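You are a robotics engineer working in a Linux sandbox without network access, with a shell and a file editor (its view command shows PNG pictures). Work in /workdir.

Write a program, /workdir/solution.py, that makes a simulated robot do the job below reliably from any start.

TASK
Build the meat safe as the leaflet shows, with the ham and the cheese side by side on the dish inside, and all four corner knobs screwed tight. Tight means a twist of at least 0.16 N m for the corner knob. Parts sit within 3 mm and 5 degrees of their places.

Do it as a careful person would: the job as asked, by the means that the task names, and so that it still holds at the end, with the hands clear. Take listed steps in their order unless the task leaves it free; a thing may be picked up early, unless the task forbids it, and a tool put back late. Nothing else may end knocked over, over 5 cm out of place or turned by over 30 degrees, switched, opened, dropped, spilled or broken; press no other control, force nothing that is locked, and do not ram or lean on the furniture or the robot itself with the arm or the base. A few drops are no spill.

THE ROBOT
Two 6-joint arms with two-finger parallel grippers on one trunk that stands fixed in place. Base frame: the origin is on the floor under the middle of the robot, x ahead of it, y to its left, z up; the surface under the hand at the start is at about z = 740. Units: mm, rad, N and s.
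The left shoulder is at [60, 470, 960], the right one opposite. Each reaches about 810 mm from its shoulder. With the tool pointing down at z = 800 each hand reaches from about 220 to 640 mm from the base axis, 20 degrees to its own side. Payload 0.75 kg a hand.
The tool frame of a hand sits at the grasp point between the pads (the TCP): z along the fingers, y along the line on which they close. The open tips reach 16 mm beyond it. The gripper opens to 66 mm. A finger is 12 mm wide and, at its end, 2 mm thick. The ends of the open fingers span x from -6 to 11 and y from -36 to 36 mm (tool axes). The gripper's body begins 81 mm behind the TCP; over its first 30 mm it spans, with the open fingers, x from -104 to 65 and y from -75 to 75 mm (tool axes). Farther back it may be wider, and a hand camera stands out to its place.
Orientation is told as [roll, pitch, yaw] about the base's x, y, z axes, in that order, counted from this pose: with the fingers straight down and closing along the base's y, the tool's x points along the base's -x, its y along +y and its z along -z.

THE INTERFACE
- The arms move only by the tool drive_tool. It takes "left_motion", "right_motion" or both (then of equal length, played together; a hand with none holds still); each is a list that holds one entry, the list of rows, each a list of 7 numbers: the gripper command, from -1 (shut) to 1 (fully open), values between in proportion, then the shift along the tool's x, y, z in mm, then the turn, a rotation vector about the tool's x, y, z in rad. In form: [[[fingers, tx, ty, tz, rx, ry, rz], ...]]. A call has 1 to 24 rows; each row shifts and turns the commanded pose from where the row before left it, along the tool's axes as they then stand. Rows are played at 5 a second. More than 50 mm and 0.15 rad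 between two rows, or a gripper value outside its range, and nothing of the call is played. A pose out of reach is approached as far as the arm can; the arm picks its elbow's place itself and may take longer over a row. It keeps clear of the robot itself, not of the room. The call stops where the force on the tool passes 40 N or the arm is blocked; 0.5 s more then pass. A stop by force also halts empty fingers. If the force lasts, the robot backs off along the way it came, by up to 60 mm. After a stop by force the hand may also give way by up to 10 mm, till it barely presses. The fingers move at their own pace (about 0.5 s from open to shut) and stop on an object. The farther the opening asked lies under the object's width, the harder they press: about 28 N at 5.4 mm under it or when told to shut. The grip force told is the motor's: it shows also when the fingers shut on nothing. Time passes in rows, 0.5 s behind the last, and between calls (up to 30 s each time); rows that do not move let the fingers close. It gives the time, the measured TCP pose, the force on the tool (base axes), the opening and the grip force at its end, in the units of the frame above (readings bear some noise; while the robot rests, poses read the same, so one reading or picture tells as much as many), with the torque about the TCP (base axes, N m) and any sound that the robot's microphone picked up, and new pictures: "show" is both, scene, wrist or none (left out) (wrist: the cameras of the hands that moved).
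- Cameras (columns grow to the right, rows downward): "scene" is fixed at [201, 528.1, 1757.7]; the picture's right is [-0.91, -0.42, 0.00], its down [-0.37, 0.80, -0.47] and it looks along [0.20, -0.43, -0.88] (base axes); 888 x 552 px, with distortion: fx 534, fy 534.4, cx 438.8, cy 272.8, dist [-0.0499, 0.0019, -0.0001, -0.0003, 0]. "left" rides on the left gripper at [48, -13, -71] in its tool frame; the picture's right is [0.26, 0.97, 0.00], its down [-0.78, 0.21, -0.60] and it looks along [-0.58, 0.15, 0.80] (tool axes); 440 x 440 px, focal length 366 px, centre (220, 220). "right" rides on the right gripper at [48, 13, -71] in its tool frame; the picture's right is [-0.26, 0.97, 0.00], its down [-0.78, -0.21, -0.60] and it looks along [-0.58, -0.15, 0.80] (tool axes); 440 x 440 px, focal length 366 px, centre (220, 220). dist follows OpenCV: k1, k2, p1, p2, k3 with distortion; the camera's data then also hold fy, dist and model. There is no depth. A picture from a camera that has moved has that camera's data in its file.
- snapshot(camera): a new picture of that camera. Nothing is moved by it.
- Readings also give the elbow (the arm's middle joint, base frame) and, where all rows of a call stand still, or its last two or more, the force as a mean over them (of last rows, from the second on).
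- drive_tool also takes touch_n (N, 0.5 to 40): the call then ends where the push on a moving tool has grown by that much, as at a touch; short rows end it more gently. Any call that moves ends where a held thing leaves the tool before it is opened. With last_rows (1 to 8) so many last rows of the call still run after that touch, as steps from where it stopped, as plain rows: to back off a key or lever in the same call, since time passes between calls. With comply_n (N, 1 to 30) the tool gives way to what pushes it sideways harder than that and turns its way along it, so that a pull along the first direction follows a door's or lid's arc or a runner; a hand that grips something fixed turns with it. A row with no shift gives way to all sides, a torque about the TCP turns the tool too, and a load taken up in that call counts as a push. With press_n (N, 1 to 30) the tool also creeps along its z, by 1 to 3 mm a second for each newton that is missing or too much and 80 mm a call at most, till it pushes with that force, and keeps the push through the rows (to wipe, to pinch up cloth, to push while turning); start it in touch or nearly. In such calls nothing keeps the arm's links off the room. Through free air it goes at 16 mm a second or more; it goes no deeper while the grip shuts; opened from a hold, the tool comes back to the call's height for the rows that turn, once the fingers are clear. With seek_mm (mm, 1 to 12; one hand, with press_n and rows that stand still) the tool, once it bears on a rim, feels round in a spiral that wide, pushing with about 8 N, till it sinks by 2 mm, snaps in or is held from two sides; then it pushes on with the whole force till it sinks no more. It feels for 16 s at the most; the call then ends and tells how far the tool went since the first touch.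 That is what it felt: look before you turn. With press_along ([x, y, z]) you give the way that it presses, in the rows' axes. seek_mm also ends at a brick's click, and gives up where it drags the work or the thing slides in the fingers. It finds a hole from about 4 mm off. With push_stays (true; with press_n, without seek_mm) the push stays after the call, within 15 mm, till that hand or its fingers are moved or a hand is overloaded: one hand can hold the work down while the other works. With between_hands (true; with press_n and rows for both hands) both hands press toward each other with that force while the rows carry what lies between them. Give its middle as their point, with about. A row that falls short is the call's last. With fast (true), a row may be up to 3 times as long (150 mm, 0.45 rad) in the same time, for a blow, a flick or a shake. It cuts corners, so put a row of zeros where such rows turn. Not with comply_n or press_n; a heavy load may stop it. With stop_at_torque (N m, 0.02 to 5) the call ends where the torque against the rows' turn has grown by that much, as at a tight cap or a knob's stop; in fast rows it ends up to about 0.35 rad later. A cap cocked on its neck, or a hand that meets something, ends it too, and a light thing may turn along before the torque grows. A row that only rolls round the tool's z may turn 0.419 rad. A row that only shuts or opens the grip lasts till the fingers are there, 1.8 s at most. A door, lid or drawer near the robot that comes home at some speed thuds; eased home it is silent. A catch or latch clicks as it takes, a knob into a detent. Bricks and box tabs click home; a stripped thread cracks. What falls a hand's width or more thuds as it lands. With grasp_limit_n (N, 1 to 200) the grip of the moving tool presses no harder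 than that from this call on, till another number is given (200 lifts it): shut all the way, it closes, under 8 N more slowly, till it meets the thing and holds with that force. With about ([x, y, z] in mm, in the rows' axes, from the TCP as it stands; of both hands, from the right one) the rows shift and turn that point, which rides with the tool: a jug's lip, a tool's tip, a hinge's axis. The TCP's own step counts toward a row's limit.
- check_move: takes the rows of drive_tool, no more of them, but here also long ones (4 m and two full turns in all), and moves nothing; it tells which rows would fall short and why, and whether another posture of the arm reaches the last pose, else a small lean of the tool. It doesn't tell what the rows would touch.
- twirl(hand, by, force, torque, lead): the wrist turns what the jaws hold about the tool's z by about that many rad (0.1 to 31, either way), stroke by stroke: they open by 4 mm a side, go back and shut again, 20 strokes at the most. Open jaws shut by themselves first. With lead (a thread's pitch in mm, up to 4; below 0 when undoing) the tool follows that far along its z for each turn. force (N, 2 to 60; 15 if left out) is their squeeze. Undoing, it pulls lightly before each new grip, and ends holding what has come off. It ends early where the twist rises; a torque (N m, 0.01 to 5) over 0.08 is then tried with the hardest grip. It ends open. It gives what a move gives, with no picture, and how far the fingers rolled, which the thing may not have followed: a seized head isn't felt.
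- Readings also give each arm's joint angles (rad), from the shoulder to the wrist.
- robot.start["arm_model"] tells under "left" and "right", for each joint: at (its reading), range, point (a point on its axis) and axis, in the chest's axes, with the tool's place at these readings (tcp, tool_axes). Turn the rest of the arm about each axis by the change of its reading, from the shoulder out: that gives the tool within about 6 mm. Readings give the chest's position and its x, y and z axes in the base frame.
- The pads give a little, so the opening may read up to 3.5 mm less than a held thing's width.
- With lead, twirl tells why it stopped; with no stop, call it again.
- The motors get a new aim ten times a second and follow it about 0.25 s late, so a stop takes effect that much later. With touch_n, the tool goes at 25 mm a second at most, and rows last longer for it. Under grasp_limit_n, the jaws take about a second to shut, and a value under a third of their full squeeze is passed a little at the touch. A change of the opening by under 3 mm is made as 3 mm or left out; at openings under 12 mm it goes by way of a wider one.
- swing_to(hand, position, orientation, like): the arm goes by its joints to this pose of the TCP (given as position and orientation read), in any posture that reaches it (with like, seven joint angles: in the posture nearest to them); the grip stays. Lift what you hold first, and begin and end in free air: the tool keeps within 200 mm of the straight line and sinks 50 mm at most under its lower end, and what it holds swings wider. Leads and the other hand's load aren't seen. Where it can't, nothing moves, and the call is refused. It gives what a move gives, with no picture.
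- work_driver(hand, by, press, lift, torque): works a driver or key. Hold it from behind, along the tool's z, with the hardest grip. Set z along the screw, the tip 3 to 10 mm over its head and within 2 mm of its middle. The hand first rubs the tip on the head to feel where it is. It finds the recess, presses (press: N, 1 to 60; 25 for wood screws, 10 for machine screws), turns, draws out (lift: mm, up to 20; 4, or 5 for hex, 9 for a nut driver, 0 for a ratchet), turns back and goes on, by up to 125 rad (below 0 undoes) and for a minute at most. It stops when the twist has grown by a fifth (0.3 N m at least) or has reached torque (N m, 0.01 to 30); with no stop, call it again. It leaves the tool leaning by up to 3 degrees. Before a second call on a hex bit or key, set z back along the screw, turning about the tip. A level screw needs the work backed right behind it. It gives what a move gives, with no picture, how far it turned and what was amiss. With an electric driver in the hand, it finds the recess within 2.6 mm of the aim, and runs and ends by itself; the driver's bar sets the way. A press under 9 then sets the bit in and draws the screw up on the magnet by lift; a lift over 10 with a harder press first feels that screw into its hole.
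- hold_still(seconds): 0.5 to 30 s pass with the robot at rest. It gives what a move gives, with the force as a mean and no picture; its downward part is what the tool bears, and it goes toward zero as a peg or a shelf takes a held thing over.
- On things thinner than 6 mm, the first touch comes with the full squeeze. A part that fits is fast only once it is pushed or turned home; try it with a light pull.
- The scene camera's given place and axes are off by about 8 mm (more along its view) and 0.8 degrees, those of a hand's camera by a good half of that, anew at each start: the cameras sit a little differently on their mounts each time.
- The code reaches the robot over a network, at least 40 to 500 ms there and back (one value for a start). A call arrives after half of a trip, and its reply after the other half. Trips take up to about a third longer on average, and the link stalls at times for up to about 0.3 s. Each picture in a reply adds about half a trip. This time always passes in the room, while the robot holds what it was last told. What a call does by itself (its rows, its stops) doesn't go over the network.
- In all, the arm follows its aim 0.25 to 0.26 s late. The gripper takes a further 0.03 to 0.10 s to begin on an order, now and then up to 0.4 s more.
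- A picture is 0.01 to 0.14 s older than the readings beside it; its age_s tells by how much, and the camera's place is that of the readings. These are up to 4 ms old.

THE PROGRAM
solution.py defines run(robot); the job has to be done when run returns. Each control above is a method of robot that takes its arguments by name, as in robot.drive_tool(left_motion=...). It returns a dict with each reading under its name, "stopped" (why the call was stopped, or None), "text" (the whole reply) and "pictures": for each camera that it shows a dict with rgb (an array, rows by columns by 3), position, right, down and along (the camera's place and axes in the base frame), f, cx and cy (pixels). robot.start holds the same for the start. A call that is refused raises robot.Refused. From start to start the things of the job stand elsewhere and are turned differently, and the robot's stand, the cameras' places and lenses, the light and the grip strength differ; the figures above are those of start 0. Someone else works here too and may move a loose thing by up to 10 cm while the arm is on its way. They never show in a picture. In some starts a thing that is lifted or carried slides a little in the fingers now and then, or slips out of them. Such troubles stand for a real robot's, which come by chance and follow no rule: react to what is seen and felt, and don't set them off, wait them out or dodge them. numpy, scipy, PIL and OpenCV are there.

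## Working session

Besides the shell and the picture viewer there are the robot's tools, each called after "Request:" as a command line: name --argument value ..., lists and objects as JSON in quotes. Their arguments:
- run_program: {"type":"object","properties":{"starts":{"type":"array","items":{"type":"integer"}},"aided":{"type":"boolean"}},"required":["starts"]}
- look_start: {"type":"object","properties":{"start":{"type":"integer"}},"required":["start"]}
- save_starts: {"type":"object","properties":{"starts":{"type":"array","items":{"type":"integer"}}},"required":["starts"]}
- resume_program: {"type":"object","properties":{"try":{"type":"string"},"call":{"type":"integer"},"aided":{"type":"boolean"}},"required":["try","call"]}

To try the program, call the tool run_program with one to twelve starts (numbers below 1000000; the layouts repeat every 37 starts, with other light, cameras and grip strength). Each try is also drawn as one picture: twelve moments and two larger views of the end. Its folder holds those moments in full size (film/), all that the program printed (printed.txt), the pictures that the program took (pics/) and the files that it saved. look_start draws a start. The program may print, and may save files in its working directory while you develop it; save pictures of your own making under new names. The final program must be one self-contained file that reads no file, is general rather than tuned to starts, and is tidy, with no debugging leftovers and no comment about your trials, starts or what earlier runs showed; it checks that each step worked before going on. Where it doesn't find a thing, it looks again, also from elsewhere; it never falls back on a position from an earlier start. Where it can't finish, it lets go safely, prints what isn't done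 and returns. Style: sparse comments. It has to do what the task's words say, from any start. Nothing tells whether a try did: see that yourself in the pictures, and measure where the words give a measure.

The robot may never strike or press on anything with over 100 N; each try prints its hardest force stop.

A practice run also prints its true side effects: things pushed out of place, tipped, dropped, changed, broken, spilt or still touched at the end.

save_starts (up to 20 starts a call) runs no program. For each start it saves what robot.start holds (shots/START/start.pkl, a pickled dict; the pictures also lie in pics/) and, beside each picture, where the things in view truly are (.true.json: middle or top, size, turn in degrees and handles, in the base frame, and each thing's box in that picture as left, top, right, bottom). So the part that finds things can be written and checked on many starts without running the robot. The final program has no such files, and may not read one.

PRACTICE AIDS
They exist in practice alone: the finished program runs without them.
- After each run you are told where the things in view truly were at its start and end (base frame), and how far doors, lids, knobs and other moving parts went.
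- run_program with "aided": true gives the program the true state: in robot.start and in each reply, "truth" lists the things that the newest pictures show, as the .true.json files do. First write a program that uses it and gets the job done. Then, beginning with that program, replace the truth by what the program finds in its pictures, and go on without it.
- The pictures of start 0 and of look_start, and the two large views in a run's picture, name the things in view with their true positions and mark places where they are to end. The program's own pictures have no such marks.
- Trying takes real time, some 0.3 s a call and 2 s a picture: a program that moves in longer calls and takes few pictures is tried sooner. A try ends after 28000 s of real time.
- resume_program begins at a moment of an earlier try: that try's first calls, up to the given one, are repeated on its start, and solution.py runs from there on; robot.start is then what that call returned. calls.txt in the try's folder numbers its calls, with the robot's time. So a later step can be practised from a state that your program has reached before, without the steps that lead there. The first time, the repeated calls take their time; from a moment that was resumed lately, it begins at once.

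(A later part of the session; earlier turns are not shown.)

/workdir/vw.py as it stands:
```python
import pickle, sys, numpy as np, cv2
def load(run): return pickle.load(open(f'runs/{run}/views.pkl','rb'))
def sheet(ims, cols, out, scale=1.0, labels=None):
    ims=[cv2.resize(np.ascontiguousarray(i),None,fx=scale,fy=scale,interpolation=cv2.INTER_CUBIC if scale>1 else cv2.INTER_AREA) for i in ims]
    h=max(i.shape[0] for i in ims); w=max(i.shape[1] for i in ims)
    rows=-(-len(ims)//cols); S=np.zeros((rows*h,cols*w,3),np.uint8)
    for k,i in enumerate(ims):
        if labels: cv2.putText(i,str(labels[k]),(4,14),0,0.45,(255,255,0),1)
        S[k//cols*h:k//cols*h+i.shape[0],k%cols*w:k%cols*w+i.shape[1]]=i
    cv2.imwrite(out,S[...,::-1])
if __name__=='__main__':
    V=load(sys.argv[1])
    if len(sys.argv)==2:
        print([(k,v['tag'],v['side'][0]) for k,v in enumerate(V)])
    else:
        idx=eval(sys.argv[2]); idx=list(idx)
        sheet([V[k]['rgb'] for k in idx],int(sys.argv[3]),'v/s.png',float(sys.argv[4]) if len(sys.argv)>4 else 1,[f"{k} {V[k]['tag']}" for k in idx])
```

```bash
cd /workdir && cat src/75_plan.py src/80_handle.py src/85_job.py
```

```text
# ---------------------------------------------------------------- choosing grasps

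BACK = pose((0, 0, -60))
DETOUR_COST = 3.0
HOVER = 18.0
Plan = collections.namedtuple("Plan", "cost thing arm grasp seat second meeting", defaults=[None] * 6)


class Seat:
    """A place on a support, with a fit that begins depth above it. It follows the posts that guide the part, if any."""

    def __init__(self, support, place, depth=0.0, guides=()):
        self.support, self.place, self.depth, self.guides = support, place, depth, guides

    def goal(self):
        T = self.support.T
        if self.guides:
            tops = apply(inv(T), [apply(post.T, (0, 0, POST_HEIGHT)) for post in self.guides])[:, :2]
            homes = CORNERS[norm(tops[:, None] - CORNERS, axis=2).argmin(1)]
            turn = np.angle(np.vdot((homes - homes.mean(0)) @ (1, 1j), (tops - tops.mean(0)) @ (1, 1j)))
            T = T @ flat(*tops.mean(0), 0, turn) @ flat(*-homes.mean(0), 0)
        return T @ self.place


def strain(arm, shape, tool, rise, opening, obstacles):
    """How awkward it is to come to this grasp from behind and to raise it; infinite where it can't be done."""
    cost, postures = 0.0, []
    for T in (raised(tool, rise), tool, tool @ BACK):
        postures.append(arm.joints(T, 0.06))
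        if postures[-1] is None or np.abs(postures[-1] - postures[0]).max() > 1.1:
            return np.inf
    for q, width in zip(postures, (shape.width, opening, opening)):
        body = arm.body(q, width)
        room = gap(body[:6], obstacles, 25)
        tips = gap(body[6:], obstacles, 8) if room >= 5 else 0
        if tips < 0.3:
            return np.inf
        limits = np.minimum(q - LOW, HIGH - q)[2:]
        cost = max(cost, (25 - room) / 15 + (8 - tips) / 10 + 2 * np.clip(0.45 - limits, 0, 1).sum())
    return cost


def hands_apart(shape, first, second):
    if norm(first[:3, 3] - second[:3, 3]) < 30 or first[:3, 2] @ second[:3, 2] > 0.8:
        return False
    body = np.concatenate([GRIPPER, fingers(shape.opening)])
    return all(gap(moved(first @ a, body), moved(second @ b, body), 6) > 5
               for a, b in ((np.eye(4), np.eye(4)), (BACK, np.eye(4)), (np.eye(4), BACK)))


def meeting_place(shape, giver, first, taker, second, obstacles):
    """Where in mid-air a part can change hands, and at what cost."""
    best = np.inf, None
    for x, y, z, yaw in itertools.product((340, 400, 280), (0, 70, -70), (880, 950), ALL_ROUND):
        T, cost = flat(x, y, z, yaw), abs(y) / 200 + abs(x - 340) / 200 + (z - 880) / 200
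        q = giver.joints(T @ first, 0.2) if cost < best[0] else None
        p = taker.joints(T @ second, 0.2) if q is not None else None
        if p is not None and gap(moved(T, shape.solid), obstacles) > ROOM:
            if gap(giver.body(q)[:1], taker.body(p)) > 30 and gap(giver.body(q), taker.body(p)[:1]) > 30:
                cost += sum(strain(arm, shape, T @ G, 0, shape.opening, obstacles) for arm, G in ((giver, first), (taker, second)))
                best = min(best, (cost, T), key=lambda b: b[0])
    return best


def best_plan(rig, thing, seats, limit=np.inf, handover=False):
    """The easiest way to bring the thing to one of the seats, by one hand or from hand to hand."""
    shape, obstacles = thing.shape, rig.scenery(thing)
    best, picks, goals = Plan(limit), [], {seat: seat.goal() for seat in seats}
    options = [(arm, Grasp(0.0, inv(thing.grip), None)) for arm in rig.arms if arm.held is thing] or \
              [(arm, grasp) for grasp in shape.grasps for arm in rig.free_arms()]

    def placing(arm, grasp, seat):
        return strain(arm, shape, goals[seat] @ grasp.pose, seat.depth + HOVER, shape.width + 8, obstacles)

    for arm, grasp in options:
        cost = grasp.cost
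        if cost < best.cost and arm.held is not thing:
            cost += strain(arm, shape, thing.T @ grasp.entry, shape.rise, shape.opening, obstacles)
        if cost < best.cost:
            picks.append((cost, arm, grasp))
            plans = [Plan(cost + placing(arm, grasp, seat), thing, arm, grasp, seat) for seat in seats]
            best = min([best] + plans, key=lambda p: p.cost)
    if not handover or not picks:
        return best
    spare = best.cost - DETOUR_COST - min(p[0] for p in picks)
    places = [(grasp.cost + placing(arm, grasp, seat), arm, grasp, seat) for grasp in shape.grasps if grasp.cost < spare
              for arm in rig.free_arms() if any(p[1] is not arm for p in picks) for seat in seats]
    pairs = [Plan(a + b + DETOUR_COST, thing, giver, first, seat, second) for a, giver, first in picks
             for b, taker, second, seat in places if taker is not giver and a + b + DETOUR_COST < best.cost]
    pairs = (p for p in sorted(pairs, key=lambda p: p.cost) if p.cost < best.cost and hands_apart(shape, p.grasp.pose, p.second.pose))
    for pair in itertools.islice(pairs, 25):
        cost, T = meeting_place(shape, pair.arm, pair.grasp.pose, rig.other(pair.arm), pair.second.pose, obstacles)
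        best = min(best, pair._replace(cost=pair.cost + cost / 2, meeting=T), key=lambda p: p.cost)
    return best


def choose(rig, things, seats, stopovers=(), handover=False):
    """The best plan for any of the things; it may end at a stopover from where the rest is easy."""
    best = Plan(np.inf)
    for thing in things:
        best = min(best, best_plan(rig, thing, seats, best.cost, handover), key=lambda p: p.cost)
    for stop, thing in itertools.product(stopovers, things):
        if best.cost > DETOUR_COST:
            first = best_plan(rig, thing, [stop], best.cost - DETOUR_COST)
            if first.arm:
                ghost = Thing(thing.name, thing.shape, stop.goal())
                rig.world[rig.world.index(thing)] = ghost
                holders = [(arm, arm.held) for arm in rig.arms]
                first.arm.held = None
                rest = best_plan(rig, ghost, seats, best.cost - DETOUR_COST - first.cost)
                rig.world[rig.world.index(ghost)] = thing
                for arm, held in holders:
                    arm.held = held
                if rest.arm:
                    best = first._replace(cost=first.cost + rest.cost + DETOUR_COST)
    return best


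# ---------------------------------------------------------------- taking and putting

class Again(Failed):
    """A step went wrong in a way that another go may mend."""


def misfit(thing, goal):
    """How far the thing's foot is from its place: across, upward (mm) and by its turn (rad)."""
    off = untwist(inv(goal) @ thing.T)
    turn = lean_of(inv(goal) @ thing.T) if thing.shape.round else norm(off[3:])
    return norm(off[:2]), (apply(thing.T, thing.shape.tips) - apply(goal, thing.shape.tips))[:, 2].max(), turn


class Hands(Bench):
    """Takes parts, passes them from hand to hand and sets them in place."""

    def reach(self, arm, T):
        q = arm.joints(T, -0.02)
        if q is None:
            raise Again(f"the {arm.side} arm cannot reach {T[:3, 3].round()}")
        return q

    def go(self, arm, T):
        """Brings the tool to T, with the idle hand out of its way."""
        other, q = self.other(arm), self.reach(arm, T)
        if not other.held and (gap(arm.body(q), other.body(), 110) < 110 or self.route(arm, q) is None):
            self.park(other)
        self.travel(arm, q)

    def creep(self, arm, T, step=4.0, free=True):
        """Comes to T in short closed-loop steps."""
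        start = arm.tool()
        count = int(norm(untwist(inv(start) @ T) * (1, 1, 1, 100, 100, 100)) / step) + 1
        for k in range(1, count + 1):
            arm.follow([self.reach(arm, blend(start, T, k / count))], free=free)

    def refind(self, thing, views):
        """Refines the place of a thing that stands free, if the newest view still shows it there."""
        before = thing.T
        share = fit(views[-1:], [resting([thing], 3, 0.04, height=0.7)], self.world, WIDE)[0]
        gone, thing.T = share < 0.42 and thing.shown >= 12, before
        note(f'   refind {thing.name} {[v.index for v in views]} share {share:.2f} of {thing.shown}', end=' ')
        if gone:
            raise Again(f"the {thing.name} is not where it was")
        fit(views, [resting([thing], 3, 0.04, height=0.7)], self.world, WIDE)
        note('moved', deg(inv(before) @ thing.T))

    def study(self, views, thing, sigma, frame, starts, seat=None):
        """Fits the thing from several starts, together with its seat's support; gives the share of its edges found."""
        group = [t for t in self.group(seat.support) if t is not thing] if seat else []
        riders = [t for t in group[1:] if t not in self.posts + [self.frame]]
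        first, best = {t: t.T for t in [thing] + group}, (-1.0, None)
        for start in starts:
            for t in first:
                t.T = first[t]
            thing.T = frame @ twist(start) @ inv(frame) @ thing.T
            freedoms = [Freedom([thing], sigma, frame)]
            if seat:
                freedoms += [resting(group, 1.5, 0.01, height=0.1)]
                freedoms += [Freedom([post], (0.4, 0.4, 0.1, 0.003, 0.003, 0.015)) for post in seat.guides]
            share = fit(views, freedoms, self.world, WIDE, FAIR if seat else STEADY, riders)[0]
            if share > best[0] + 0.02:
                best = share, {t: t.T for t in first}
            if share > 0.82:
                break
        for t, T in (best[1] if best[0] > 0.4 else first).items():
            t.T = T
        note(f'   study {thing.name} {[v.index for v in views]} share {best[0]:.2f} of {thing.shown} moved', deg(inv(frame) @ thing.T @ inv(first[thing]) @ frame), *[f'{t.name} {t.found}/{t.shown} {deg(inv(first[t]) @ t.T)[[0, 1, 5]]}' for t in group[:1] + list(seat.guides if seat else [])])
        return best[0]

    def measure(self, arm, views, seat=None):
        """Finds how the held thing lies in the fingers."""
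        slides = [(x, 0, z, 0, turn, 0) for x, z, turn in ((0, 0, 0), (0, 4, 0), (0, 0, 0.05), (0, 0, -0.05), (4, 0, 0), (-4, 0, 0),
                                                          (0, 8, 0), (0, -4, 0), (0, 0, 0.12), (0, 0, -0.12))]
        share = self.study(views, arm.held, (4, 1.2, 4, 0.025, 0.06, 0.025), arm.tool(), slides, seat)
        arm.held.grip = inv(arm.tool()) @ arm.held.T
        return share

    def take_hold(self, arm, thing, grasp, entry):
        """Shuts the fingers on the thing, which squares itself to the pads."""
        shape = thing.shape
        arm.jaws(0, shape.force, rest=10 if shape.force < 8 else 6)
        note(f'   shut {arm.width:.1f} miss', deg(inv(thing.T @ entry) @ arm.tool()))
        if not max(shape.width - 4.5, 1.2) < arm.width < shape.width + 3:
            arm.jaws(shape.opening)
            arm.move(arm.tool() @ BACK, step=12)
            raise Again(f"the {thing.name} was not between the fingers")
        off = untwist(inv(thing.T @ entry) @ arm.tool()) * (1, 0, 1, 0, 1, 0)
        thing.grip, thing.on = inv(grasp @ twist(off)), None
        arm.held = thing

    def pick(self, plan):
        arm, thing, entry = plan.arm, plan.thing, plan.grasp.entry
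        arm.opening = thing.shape.opening
        self.go(arm, thing.T @ entry @ BACK)
        views = []
        for back in (34, 13):
            views.append(self.look(arm))
            self.refind(thing, views)
            arm.move(thing.T @ entry @ pose((0, 0, -back)), step=8)
        self.refind(thing, views + [self.look(arm)])
        self.creep(arm, thing.T @ entry)
        self.take_hold(arm, thing, plan.grasp.pose, entry)
        start = arm.tool()
        arm.move(raised(start, 16), step=4, free=False)
        arm.move(raised(start, thing.shape.rise), step=8)
        self.measure(arm, [self.look(arm)])

    def hand_over(self, plan):
        giver, taker, thing, second = plan.arm, self.other(plan.arm), plan.thing, plan.second.pose
        self.go(giver, plan.meeting @ inv(thing.grip))
        taker.opening = thing.shape.opening
        self.travel(taker, self.reach(taker, thing.T @ second @ BACK))
        views = [self.look(taker), self.look(giver)]
        self.measure(giver, views)
        taker.move(thing.T @ second @ pose((0, 0, -30)), step=10)
        self.measure(giver, views + [self.look(taker)])
        taker.move(thing.T @ second @ pose((0, 0, -12)), step=6)
        self.creep(taker, thing.T @ second)
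        self.take_hold(taker, thing, second, second)
        giver.held = None
        giver.jaws(thing.shape.opening, rest=4)
        giver.move(giver.tool() @ BACK, step=8, free=False)
        self.measure(taker, [self.look(taker), self.look(giver)])

    def lower(self, arm, goal, height, free=False):
        """One step to height above goal; gives how far above that the held thing stays, and its worst miss across."""
        thing = arm.held
        arm.follow([self.reach(arm, raised(goal, height) @ inv(thing.grip))], free=free)
        miss = apply(thing.T, thing.shape.tips) - apply(goal, thing.shape.tips)
        note(f'{height:.0f}:{miss[:, 2].mean() - height:+.1f}({norm(miss[:, :2], axis=1).max():.1f})', end=' ')
        return miss[:, 2].mean() - height, norm(miss[:, :2], axis=1).max()

    def insert(self, arm, goal, depth):
        """Lines the held thing up and lowers it into its fit; False where it comes to a stop short of its place."""
        self.lower(arm, goal, depth + 9, free=True)
        for step in range(9):
            if self.lower(arm, goal, depth + max(4, 6 - step), free=True)[1] < 0.75 + 0.1 * step and step:
                break
        for height in (depth - 3.5, depth - 4.5) if depth > 5 else ():
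            if height + self.lower(arm, goal, height)[0] < depth - 2:
                break
        else:
            if depth > 5:
                note(arm.force)
                return False
            height = 4
        while height > -2:
            height = max(-2, height - np.clip(height / 4, 4, 12))
            short = self.lower(arm, goal, height)[0]
            if short > 7:
                break
        note(arm.force)
        return height + short < 2.8

    def let_go(self, arm):
        thing, arm.held = arm.held, None
        arm.jaws(thing.shape.width + 10, rest=4)
        start = arm.tool()
        arm.move(start @ pose((0, 0, -20)), step=5, free=False)
        arm.move(start @ BACK, step=14)

    def sits(self, thing, seat, views):
        """Whether the views show the thing in its seat. A fit leaves it little play, so that is tried first."""
        believed, tight = thing.T, 0.0
        if seat.depth:
            thing.T = seat.goal()
            tight = self.study(views, thing, (0.7, 0.7, 0.3, 0.003, 0.003, 0.015), thing.T, [np.zeros(6)], seat)
            believed, thing.T = thing.T, believed
        share = self.study(views, thing, (2, 2, 2, 0.025, 0.025, 0.03), thing.T, [np.zeros(6)], seat)
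        if tight > max(share - 0.06, 0.4):
            thing.T, share = believed, tight
        across, up, turn = misfit(thing, seat.goal())
        note(f'   sits? across {across:.1f} up {up:.1f} turn {57 * turn:.1f}')
        return share > 0.4 and across < 2.6 and up < 2.4 and turn < rad(4)

    def put(self, arm, seat):
        """Sets the held thing into the seat while the other hand watches, and lets go once it is seen to sit."""
        thing, other, tips = arm.held, self.other(arm), arm.held.shape.tips
        hover = lambda: raised(seat.goal(), seat.depth + HOVER) @ inv(thing.grip)
        self.go(arm, hover())
        last = seat.goal() @ inv(thing.grip)
        arm.reserved = np.concatenate([arm.body(self.reach(arm, T), thing.shape.opening) for T in (last, last @ BACK)])
        watched = []
        for attempt in range(12):
            if attempt % 4 == 0:
                points = np.vstack([apply(thing.T, tips), apply(raised(seat.goal(), seat.depth + 1), tips)])
                watched = self.observe([other], points, 170 + 0.6 * np.ptp(points, axis=0).max(), 0.6, 2, watched[-1:])
                self.measure(arm, watched + [self.look(arm)], seat)
            elif attempt % 2 == 0:
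                self.measure(arm, [self.look(other), self.look(arm)], seat)
            search = rot_z(2.4 * attempt)[:, 0] * (attempt % 2) * min(0.25 * (attempt - 1), 1.6)
            note('   try', attempt, end=' ')
            if self.insert(arm, shifted(seat.goal(), search), seat.depth):
                down = self.sits(thing, seat, [self.look(other), self.look(arm)])
                thing.grip = inv(arm.tool()) @ thing.T
                if down:
                    break
            arm.move(raised(arm.tool(), seat.depth + 12 - misfit(thing, seat.goal())[1]), step=5, free=False)
        else:
            raise Again(f"the {thing.name} does not go in")
        self.let_go(arm)
        arm.reserved, thing.on = boxes(), seat.support
        return self.sits(thing, seat, [self.look(arm), self.look(other)])

    def withdraw(self, arm):
        """Brings a hand back into free air after a trouble, with its load if it still has it."""
        arm.reserved = boxes()
        self.call("hold_still", seconds=0.5)
        if arm.held and abs(arm.width - arm.held.shape.width + 1) > min(4, arm.held.shape.width / 2):
            arm.held = None
        arm.sync()
        for way in (raised(arm.tool(), 25), arm.tool() @ pose((0, 0, -40)))[::1 if arm.held else -1]:
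            if gap(arm.body(), self.obstacles(arm)) < 12 and arm.line(arm.q, way, 8):
                arm.move(way, step=8, free=False)
                break

    def locate(self, thing):
        """Searches for a thing that is not where it was."""
        turns = [0] if thing.shape.round else rad(np.arange(-60, 61, 6))
        self.find([thing], thing.T[:2, 3], 130, turns, 4 if thing in self.knobs else 6, 340)
        note('   located', thing.name, show(thing.T))

    def install(self, things, seats, stopovers=lambda: (), handover=False):
        """Brings one of the things to one of the seats, and tells which."""
        for _ in range(8):
            plan = choose(self, things, seats, stopovers(), handover)
            if not plan.arm:
                raise Failed(f"the {things[0].name} is out of reach")
            note('PLAN', plan.thing.name, plan.arm.side, round(plan.cost, 1), 'tilt', round(57 * np.arccos(-plan.grasp.pose[2, 2])), plan.grasp.pose[:3, 3], 'handover' if plan.second else '', 'stopover' * (plan.seat not in seats), 'call', CALLS[0])
            things, arm = [plan.thing], plan.arm
            try:
                if not arm.held:
                    self.pick(plan)
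                if plan.second:
                    self.hand_over(plan)
                    arm = self.other(arm)
                if self.put(arm, plan.seat) and plan.seat in seats:
                    return plan.thing
            except (Again, Stopped) as trouble:
                note('TROUBLE', trouble)
                for arm in self.arms:
                    self.withdraw(arm)
                if len(self.free_arms()) == 2:
                    self.locate(plan.thing)
        raise Failed(f"the {things[0].name} is not in its place")


# ---------------------------------------------------------------- the job

class Job(Hands):
    """The leaflet's steps. Places are given in the base's axes: x to the robot's left, y toward the robot."""

    def __init__(self, robot):
        super().__init__(robot)
        self.corners, self.sides = {}, {}

    def set_dish(self):
        self.install([self.dish], [Seat(self.base, flat(0, 0, -RECESS, a), RECESS) for a in QUARTERS[::2]])

    def set_ham(self):
        spots = lambda *xs: [Seat(self.base, flat(x, 0, 0, a)) for x in xs for a in QUARTERS[::2]]
        self.install([self.ham], spots(35), lambda: spots(0, -35))

    def set_cheese(self):
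        self.install([self.cheese], [Seat(self.base, flat(-35.5, 0, 0, a)) for a in ALL_ROUND])

    def set_post(self, corner):
        def stopovers():
            holes = [(self.base, flat(x, y, 0)) for x, y in CORNERS] + [(self.post_rack, flat(x, 0, RACK_TOP)) for x in POST_ROW]
            return [Seat(support, T @ flat(0, 0, 0, a), TENON) for support, T in holes for a in QUARTERS
                    if min(norm((support.T @ T - post.T)[:2, 3]) for post in self.posts) > 20]

        loose = [post for post in self.posts if post not in self.corners.values()]
        seat = Seat(self.base, flat(*CORNERS[corner], 0, np.pi + QUARTERS[corner]), TENON)
        self.corners[corner] = self.install(loose, [seat], stopovers)

    def set_panel(self, side):
        middle, guides = (CORNERS[side] + CORNERS[side - 1]) / 2, [self.corners[side], self.corners[(side - 1) % 4]]
        loose = [panel for panel in self.panels[side % 2::2] if panel not in self.sides.values()]
        seats = [Seat(self.base, flat(*middle, 0, QUARTERS[side] + a), POST_HEIGHT, guides) for a in QUARTERS[1::2]]
        self.sides[side] = self.install(loose, seats, handover=True)

    def set_frame(self):
        self.install([self.frame], [Seat(self.base, flat(0, 0, POST_HEIGHT + BOARD, a), STUD, self.posts) for a in QUARTERS[::2]])
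```

```bash
cd /workdir && cat exp7.py exp8.py && cat off.py && cat t3.py && cat lay.py && ls runs | tail -8 && tail -40 runs/021*/log.txt
```

```text
def run(robot):
    LAST['robot'] = robot
    job = Job(robot)
    rng = np.random.default_rng(3)
    for arm in job.arms:
        arm.swing(arm.joints(hand((290, 430 * np.sign(arm.shoulder[1]), 1090))))
    job.keep_out = boxes(((150, 0, TABLE), (900, 900, 915)), ((150, -900, TABLE), (900, 900, 800)), ((640, -900, TABLE), (900, 900, 1050)))
    for arm in job.arms:
        job.park(job.other(arm))
        n = 0
        while n < 14:
            p = np.array([rng.uniform(290, 550), rng.uniform(-250, 150) if arm.side == 'left' else rng.uniform(-400, 50), rng.uniform(860, 1000)])
            T = hand(p, rng.integers(4) * np.pi / 2, rng.choice([0, 0, .2, .5, .7]))
            qs = [arm.joints(raised(T, h), 0.06) for h in (0, -35)]
            if any(q is None for q in qs) or min(gap(arm.body(q), job.obstacles(arm)) for q in qs) < 25: continue
            n += 1
            job.travel(arm, qs[0])
            for h in (-8, -11, -14, -14, -14, -14, -17, -20, -23, -26, -14, -17, -20):
                arm.follow([arm.joints(raised(T, h))])
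    dump()

def run(robot):
    LAST['robot'] = robot
    job = restore('/workdir/runs/020_start25/ck_on.pkl')
    try:
        arm, other = job.right, job.left
        post = job.corners[1]
        thing = arm.held
        seat = min([Seat(post, flat(0, 0, POST_HEIGHT + BOARD, a), 12) for a in ALL_ROUND], key=lambda s: abs(wrap(yaw_of(s.goal()) - yaw_of(thing.T))))
        goal = seat.goal()
        for h in (5, 3.5, 2, 0.5): print(h, np.round(job.lower(arm, goal, h), 1), arm.force)
        arm.held = None
        def height():
            vs = [job.look(other), job.look(arm)]
            sh = fit(vs, [Freedom([thing], (1, 1, 3, .01, .01, 0)), Freedom([job.frame], (1, 1, 0.2, 0, 0, .01))], job.world, WIDE, FAIR)
            print('knob', np.round(sh, 2), apply(inv(job.frame.T), thing.T[:3, 3]))
        height()
        for k in range(7):
            t = time.time()
            r = job.call('twirl', hand='right', by=6.3, lead=1.0, torque=0.25)
            print([l for l in r['text'].split('\n') if not l.startswith(('left_', 'right_', 'chest', 'clock'))], r['stopped'], [k for k in r if not k.startswith(('left_', 'right_'))] if k == 0 else '', round(time.time() - t))
            print(apply(inv(goal), arm.tool()[:3, 3]), r['right_moment'])
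            height()
            if r['stopped']: break
    finally:
        dump()
# offline helpers: loads src and wraps saved views
import glob, pickle, sys, numpy as np, cv2
from vw import sheet, load
for f in sorted(glob.glob('src/[1-8]*.py')): exec(compile(open(f).read(), f, 'exec'))
np.set_printoptions(suppress=True, precision=2, linewidth=170)
def view(d):
    v = View.__new__(View)
    v.rgb, v.q, v.T, v.d = d['rgb'], d['q'], d['T'].copy(), d
    v.f, v.centre, v.size = 365.5, np.array([219.5, 219.5]), np.array([440, 440])
    v.image = cv2.GaussianBlur(v.rgb.astype(np.float32), (0, 0), 0.7)
    v.blockers = d.get('blockers', boxes()); v.carried = {}
    T, w = d['hands'][0 if d['side'] == 'left' else 1]
    v.free = np.ones(v.rgb.shape[:2], np.uint8)
    for side in (-1, 1):
        cv2.fillConvexPoly(v.free, cv2.convexHull(v.project(apply(T, (FINGER_OUTLINE + (0, w / 2, 0)) * (1, side, 1)))[0].astype(np.int32)), 0)
    return v
def views(run): return [view(d) for d in load(run)]
def draw(v, things, world=None, scale=2, crop=None, mask=False, T=None):
    im = cv2.resize(v.rgb, None, fx=scale, fy=scale, interpolation=cv2.INTER_CUBIC)
    if mask:
        for c in cv2.findContours(cv2.resize(1 - v.free, None, fx=scale, fy=scale), cv2.RETR_LIST, cv2.CHAIN_APPROX_SIMPLE)[0]: cv2.polylines(im, [c], True, (255, 0, 255), 1)
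    for t in things:
        if t.T is None: continue
        p, uv, n, w = outline(v, t, t.T, v.T if T is None else T, np.concatenate([opaque(things if world is None else world), v.blockers]))
        for u, ok in zip(uv, v.shows(uv)):
            if ok: cv2.circle(im, tuple(np.round(((u + 0.5) * scale - 0.5) * 16).astype(int)), 14, (0, 255, 255), -1, cv2.LINE_AA, 4)
    if crop is not None:
        x, y, w, h = crop; im = im[int(y * scale):int((y + h) * scale), int(x * scale):int((x + w) * scale)]
    return np.ascontiguousarray(im)
def around(v, p, half):
    u = v.project(np.array(p, float))[0]
    x, y = np.clip(u - half, 0, 440 - 2 * half).astype(int)
    return (x, y, 2 * half, 2 * half)
def show(T): return f"{T[:3,3].round(1)} yaw {np.degrees(yaw_of(T)):.1f} lean {np.degrees(lean_of(T)):.1f}"
def tri(obs):
    A = np.zeros((3, 3)); b = np.zeros(3)
    for v, uv in obs:
        d = v.T[:3, :3] @ np.r_[(np.array(uv) - v.centre) / v.f, 1]; d /= norm(d)
        P = np.eye(3) - np.outer(d, d); A += P; b += P @ v.T[:3, 3]
    return np.linalg.solve(A, b)
def tr(v, name): return [t for t in v.d['truth'] if name in t['name']]
class FakeRobot:
    def __init__(self, s): self.start = pickle.load(open(f'shots/{s}/start.pkl', 'rb'))
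def rigfor(s): return Rig(FakeRobot(s))
def attach(rig, V):
    for v in V:
        v.arm = rig.left if v.d['side'] == 'left' else rig.right
        v.T = v.arm.tool(v.q) @ v.arm.mount
exec(open('src/dev.py').read().split('class _P')[1].join(['class _P','']).split('def save')[0])
LAST={}; CALLS=[0]
def restore(path):
    return _U(open(path,'rb')).load()[0]
note=print
def deg(T): return untwist(T) * (1, 1, 1, 57.3, 57.3, 57.3)
from off import *
from lay import things
import time
def setup(s):
    j=Bench(FakeRobot(s)); T=things(s); g=lambda n:[t for t in T if n in t['name']]
    P=lambda t,z:flat(t['centre'][0],t['centre'][1],z,rad(t['yaw']))
    j.base.T=P(g('safe base')[0],768.6)
    if j.base.T[1,0]<0: j.base.T=j.base.T@flat(0,0,0,np.pi)
    j.world=[j.base]
    for th,n,z in ((j.dish,'dish',740),(j.ham,'ham',740),(j.cheese,'cheese',740),(j.frame,'frame',752),(j.lid,'lid',746)):
        if not g(n): print('missing',n); continue
        th.T=P(g(n)[0],z); j.world.append(th)
    posts=sorted(g('corner post'),key=lambda t:t['centre'][0])
    for th,t in zip(j.posts,posts): th.T=P(t,762); j.world.append(th)
    pn=sorted(g('panel'),key=lambda t:t['centre'][1])
    for th,t in zip(j.panels,pn): th.T=P(t,748); j.world.append(th)
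    if len(posts)<4 or len(pn)<4: print('missing',len(posts),len(pn))
    return j
def desc(p):
    if p.cost==np.inf: return '--NONE--'
    tl=lambda G:np.degrees(np.arccos(-G[2,2]))*(1 if G[2,0]<=0 else -1)
    return f"{p.arm.side[0]}{tl(p.grasp.pose):+03.0f}"+('L' if not np.allclose(p.grasp.pose,p.grasp.entry) else '')+(f">{tl(p.second.pose):+03.0f}" if p.meeting is not None else '')+f" {p.cost:3.1f}"
if __name__=='__main__':
  for s in eval(sys.argv[1]):
    j=setup(s); B=j.base.T; t0=time.time(); out=[]
    def do(cands,goals,rise,stops=lambda:[],**k):
        txt=''
        for _ in range(3):
            p=choose(j,cands,goals,rise,stops(),**k); txt+=desc(p); th=p.thing or cands[0]; th.T=goals[0] if p.goal is None else p.goal
            if any(th.T is g for g in goals): break
            txt+='+'
        out.append(txt); return th
    do([j.dish],[B@flat(0,0,-3,a) for a in (0,np.pi)],30)
    do([j.ham],[B@flat(35,0,0,a) for a in (0,np.pi)],40,lambda:[B@flat(x,0,0,a) for x in (0,-35) for a in (0,np.pi)])
    do([j.cheese],[B@flat(-35.5,0,0,a) for a in ALL_ROUND],40)
    left=list(j.posts); holes=[p.T.copy() for p in j.posts]+[B@flat(x,y,0) for x,y in CORNERS]
    for k in (2,3,1,0):
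        x,y=CORNERS[k]; left.remove(do(left,[B@flat(x,y,0,np.pi+k*np.pi/2)],40,lambda:[h@flat(0,0,0,a) for h in holes if min(norm(h[:2,3]-p.T[:2,3]) for p in j.posts)>20 for a in QUARTERS]))
    left=list(j.panels)
    for x,y,a,half in ((0,-72,0,90),(-97,0,np.pi/2,65),(97,0,np.pi/2,65),(0,72,0,90)):
        left.remove(do([p for p in left if p.shape.solid[0,0,4]==half],[B@flat(x,y,0,a+b) for b in (0,np.pi)],140,handover=True))
    do([j.frame],[B@flat(0,0,136,a) for a in (0,np.pi)],40)
    print(f'{s:2d}',B[:2,3],'|'.join(out),f'{time.time()-t0:.0f}s',flush=True)
import json,pickle,numpy as np
def things(s):
    out=[]
    for c in ['scene','left','right']:
        for t in json.load(open(f'shots/{s}/pics/000_{c}.true.json'))['things']:
            if not any(o['name']==t['name'] and o['centre']==t['centre'] for o in out): out.append(t)
    return out
if __name__=='__main__':
  import collections
  A=collections.defaultdict(list)
  for s in range(37):
    st=pickle.load(open(f'shots/{s}/start.pkl','rb'))
    T=things(s)
    print(s,'cam',st['pictures']['scene']['position'],st['pictures']['scene']['f'],st['pictures']['scene']['rgb'].shape[:2],'sh',st['arm_model']['left']['point'][1],st['arm_model']['right']['point'][1],st['chest position'],'z',T[0]['foot_top_z'], st['pictures']['left']['f'],st['pictures']['right']['f'])
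    for t in T: A[t['name']].append(t['centre']+[t['yaw']]+t['size'])
  for k,v in A.items():
    v=np.array(v);print(k,len(v),v.min(0),v.max(0))
017_start30
018_start25
018_start9
019_start25
019_start3
019_start30
020_start25
021_start25
5:+0.4(0.8) 4:+2.0(1.0) 2:+3.5(0.8) 0:+4.9(0.9)    STOP 776 twirl the twist at the wrist rose to the torque asked for
```

View /workdir/start0/pics/000_scene.png

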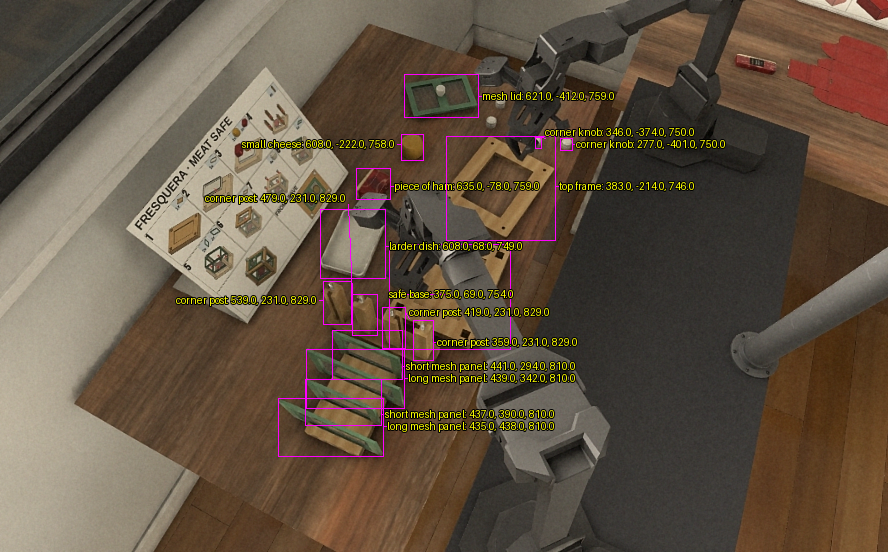

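```bash
cd /workdir && cat runs/021*/printed.txt | cut -c1-400 && python3 lay.py | tail -16 && ls runs/021_start25 runs/019_start30
```

```text
5 [0.4 0.8] [0.5 0.6 8.1]
3.5 [2. 1.] [0.8 1.3 9.2]
2 [3.5 0.8] [-0.4 -0.8  6.4]
0.5 [4.9 0.9] [-0.9 -2.1  8.8]
knob [1.   0.96] [ 97.33 -72.41   5.95]
['fingers rolled: 6.301', 'strokes: 4'] None ['stopped', 'text', 'clock', 'chest position', 'chest axes', 'fingers rolled', 'strokes', 'pictures'] 36
[ 0.48  1.94 22.97] [-0.01, 0.02, 0.03]
knob [0.8  0.95] [ 96.5  -72.15   5.03]
['fingers rolled: 6.301', 'strokes: 4'] None  36
[-2.59  0.25 18.69] [0.0, -0.02, 0.05]
knob [0.87 0.92] [ 97.37 -72.75   4.03]
['fingers rolled: 6.301', 'strokes: 4'] None  36
[-1.62  1.86 17.81] [-0.07, 0.01, 0.02]
knob [0.84 0.96] [ 97.58 -72.33   3.09]
['fingers rolled: 6.301', 'strokes: 4'] None  36
[-0.88  3.06 18.02] [-0.03, 0.01, 0.01]
knob [0.82 0.95] [ 96.33 -71.97   2.03]
['fingers rolled: 6.301', 'strokes: 4'] None  40
[-1.96  1.4  16.46] [-0.05, 0.02, 0.04]
knob [0.85 0.94] [ 96.52 -72.85   1.13]
['fingers rolled: 6.301', 'strokes: 4'] None  47
[-1.29  0.98 17.05] [0.02, -0.05, 0.09]
knob [0.74 0.96] [ 96.44 -72.58   0.16]
['fingers rolled: 3.648', 'strokes: 5', 'stopped: the twist at the wrist rose to the torque asked for'] the twist at the wrist rose to the torque asked for  54
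[ 1.11  4.66 17.02] [0.03, -0.02, -0.05]
knob [0.77 0.89] [ 95.68 -72.92  -0.01]
31 cam [ 299.7 -684.4 1719.3] 466.0 (552, 888) sh [60.0, 470.0, 0.0] [60.0, -470.0, 0.0] [0.0, 0.1, 960.0] z [740.0, 769.0] 365.5 365.5
32 cam [   3.2  659.8 1810.2] 556.4 (552, 888) sh [60.0, 470.0, 0.0] [60.0, -470.0, 0.0] [-0.2, 0.2, 959.9] z [740.0, 769.0] 365.5 365.5
33 cam [ 217.  -774.3 1656.8] 453.0 (552, 888) sh [60.0, 470.0, 0.0] [60.0, -470.0, 0.0] [-0.2, -0.2, 959.9] z [740.0, 769.0] 365.5 365.5
34 cam [  53.2 -629.4 1794.8] 559.9 (552, 888) sh [60.0, 470.0, 0.0] [60.0, -470.0, 0.0] [0.0, -0.0, 960.0] z [740.0, 769.0] 365.5 365.5
35 cam [ 173.4  744.5 1451.9] 677.9 (552, 888) sh [60.0, 470.0, 0.0] [60.0, -470.0, 0.0] [0.1, -0.0, 960.1] z [740.0, 769.0] 365.5 365.5
36 cam [ -351.8 -1074.   2110. ] 709.4 (552, 888) sh [60.0, 470.0, 0.0] [60.0, -470.0, 0.0] [0.1, 0.1, 960.2] z [740.0, 769.0] 365.5 365.5
safe base 37 [ 357. -110.  754. -102.  230.  180.   29.] [479. 105. 754.  97. 230. 180.  29.]
larder dish 37 [ 530. -115.  749. -115.  150.  100.   18.] [663. 151. 749. 178. 150. 100.  18.]
piece of ham 37 [ 486. -351.  759. -168.   50.   74.   38.] [687.   6. 759. 150.  50.  74.  38.]
small cheese 37 [ 472. -398.  758. -178.   55.   55.   36.] [724. -80. 758. 172.  55.  55.  36.]
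corner post 148 [ 278.   64.  829. -180.   26.   26.  162.] [635. 309. 829. 179.  26.  26. 162.]
long mesh panel 74 [341. 217. 810. -32. 180.   6. 124.] [586. 542. 810.  38. 180.   6. 124.]
short mesh panel 74 [336. 170. 810. -32. 130.   6. 124.] [608. 494. 810.  38. 130.   6. 124.]
top frame 37 [ 320. -401.  746. -176.  230.  180.   12.] [ 453. -164.  746.  -76.  230.  180.   12.]
mesh lid 37 [ 592. -578.  759. -178.  166.  116.   38.] [ 782. -283.  759.  170.  166.  116.   38.]
corner knob 74 [ 276. -666.  750. -153.   25.   25.   21.] [ 551. -284.  750.  169.   25.   25.   21.]
runs/019_start30:
calls.txt
ck_set_cheese.pkl
ck_set_dish.pkl
ck_set_ham.pkl
ck_set_post_1.pkl
ck_set_post_2.pkl
ck_set_post_3.pkl
ck_survey.pkl
film
film.png
pics
printed.txt
servo.pkl
solution.py
views.pkl

runs/021_start25:
calls.txt
film
film.png
log.txt
pics
printed.txt
servo.pkl
solution.py
views.pkl
```

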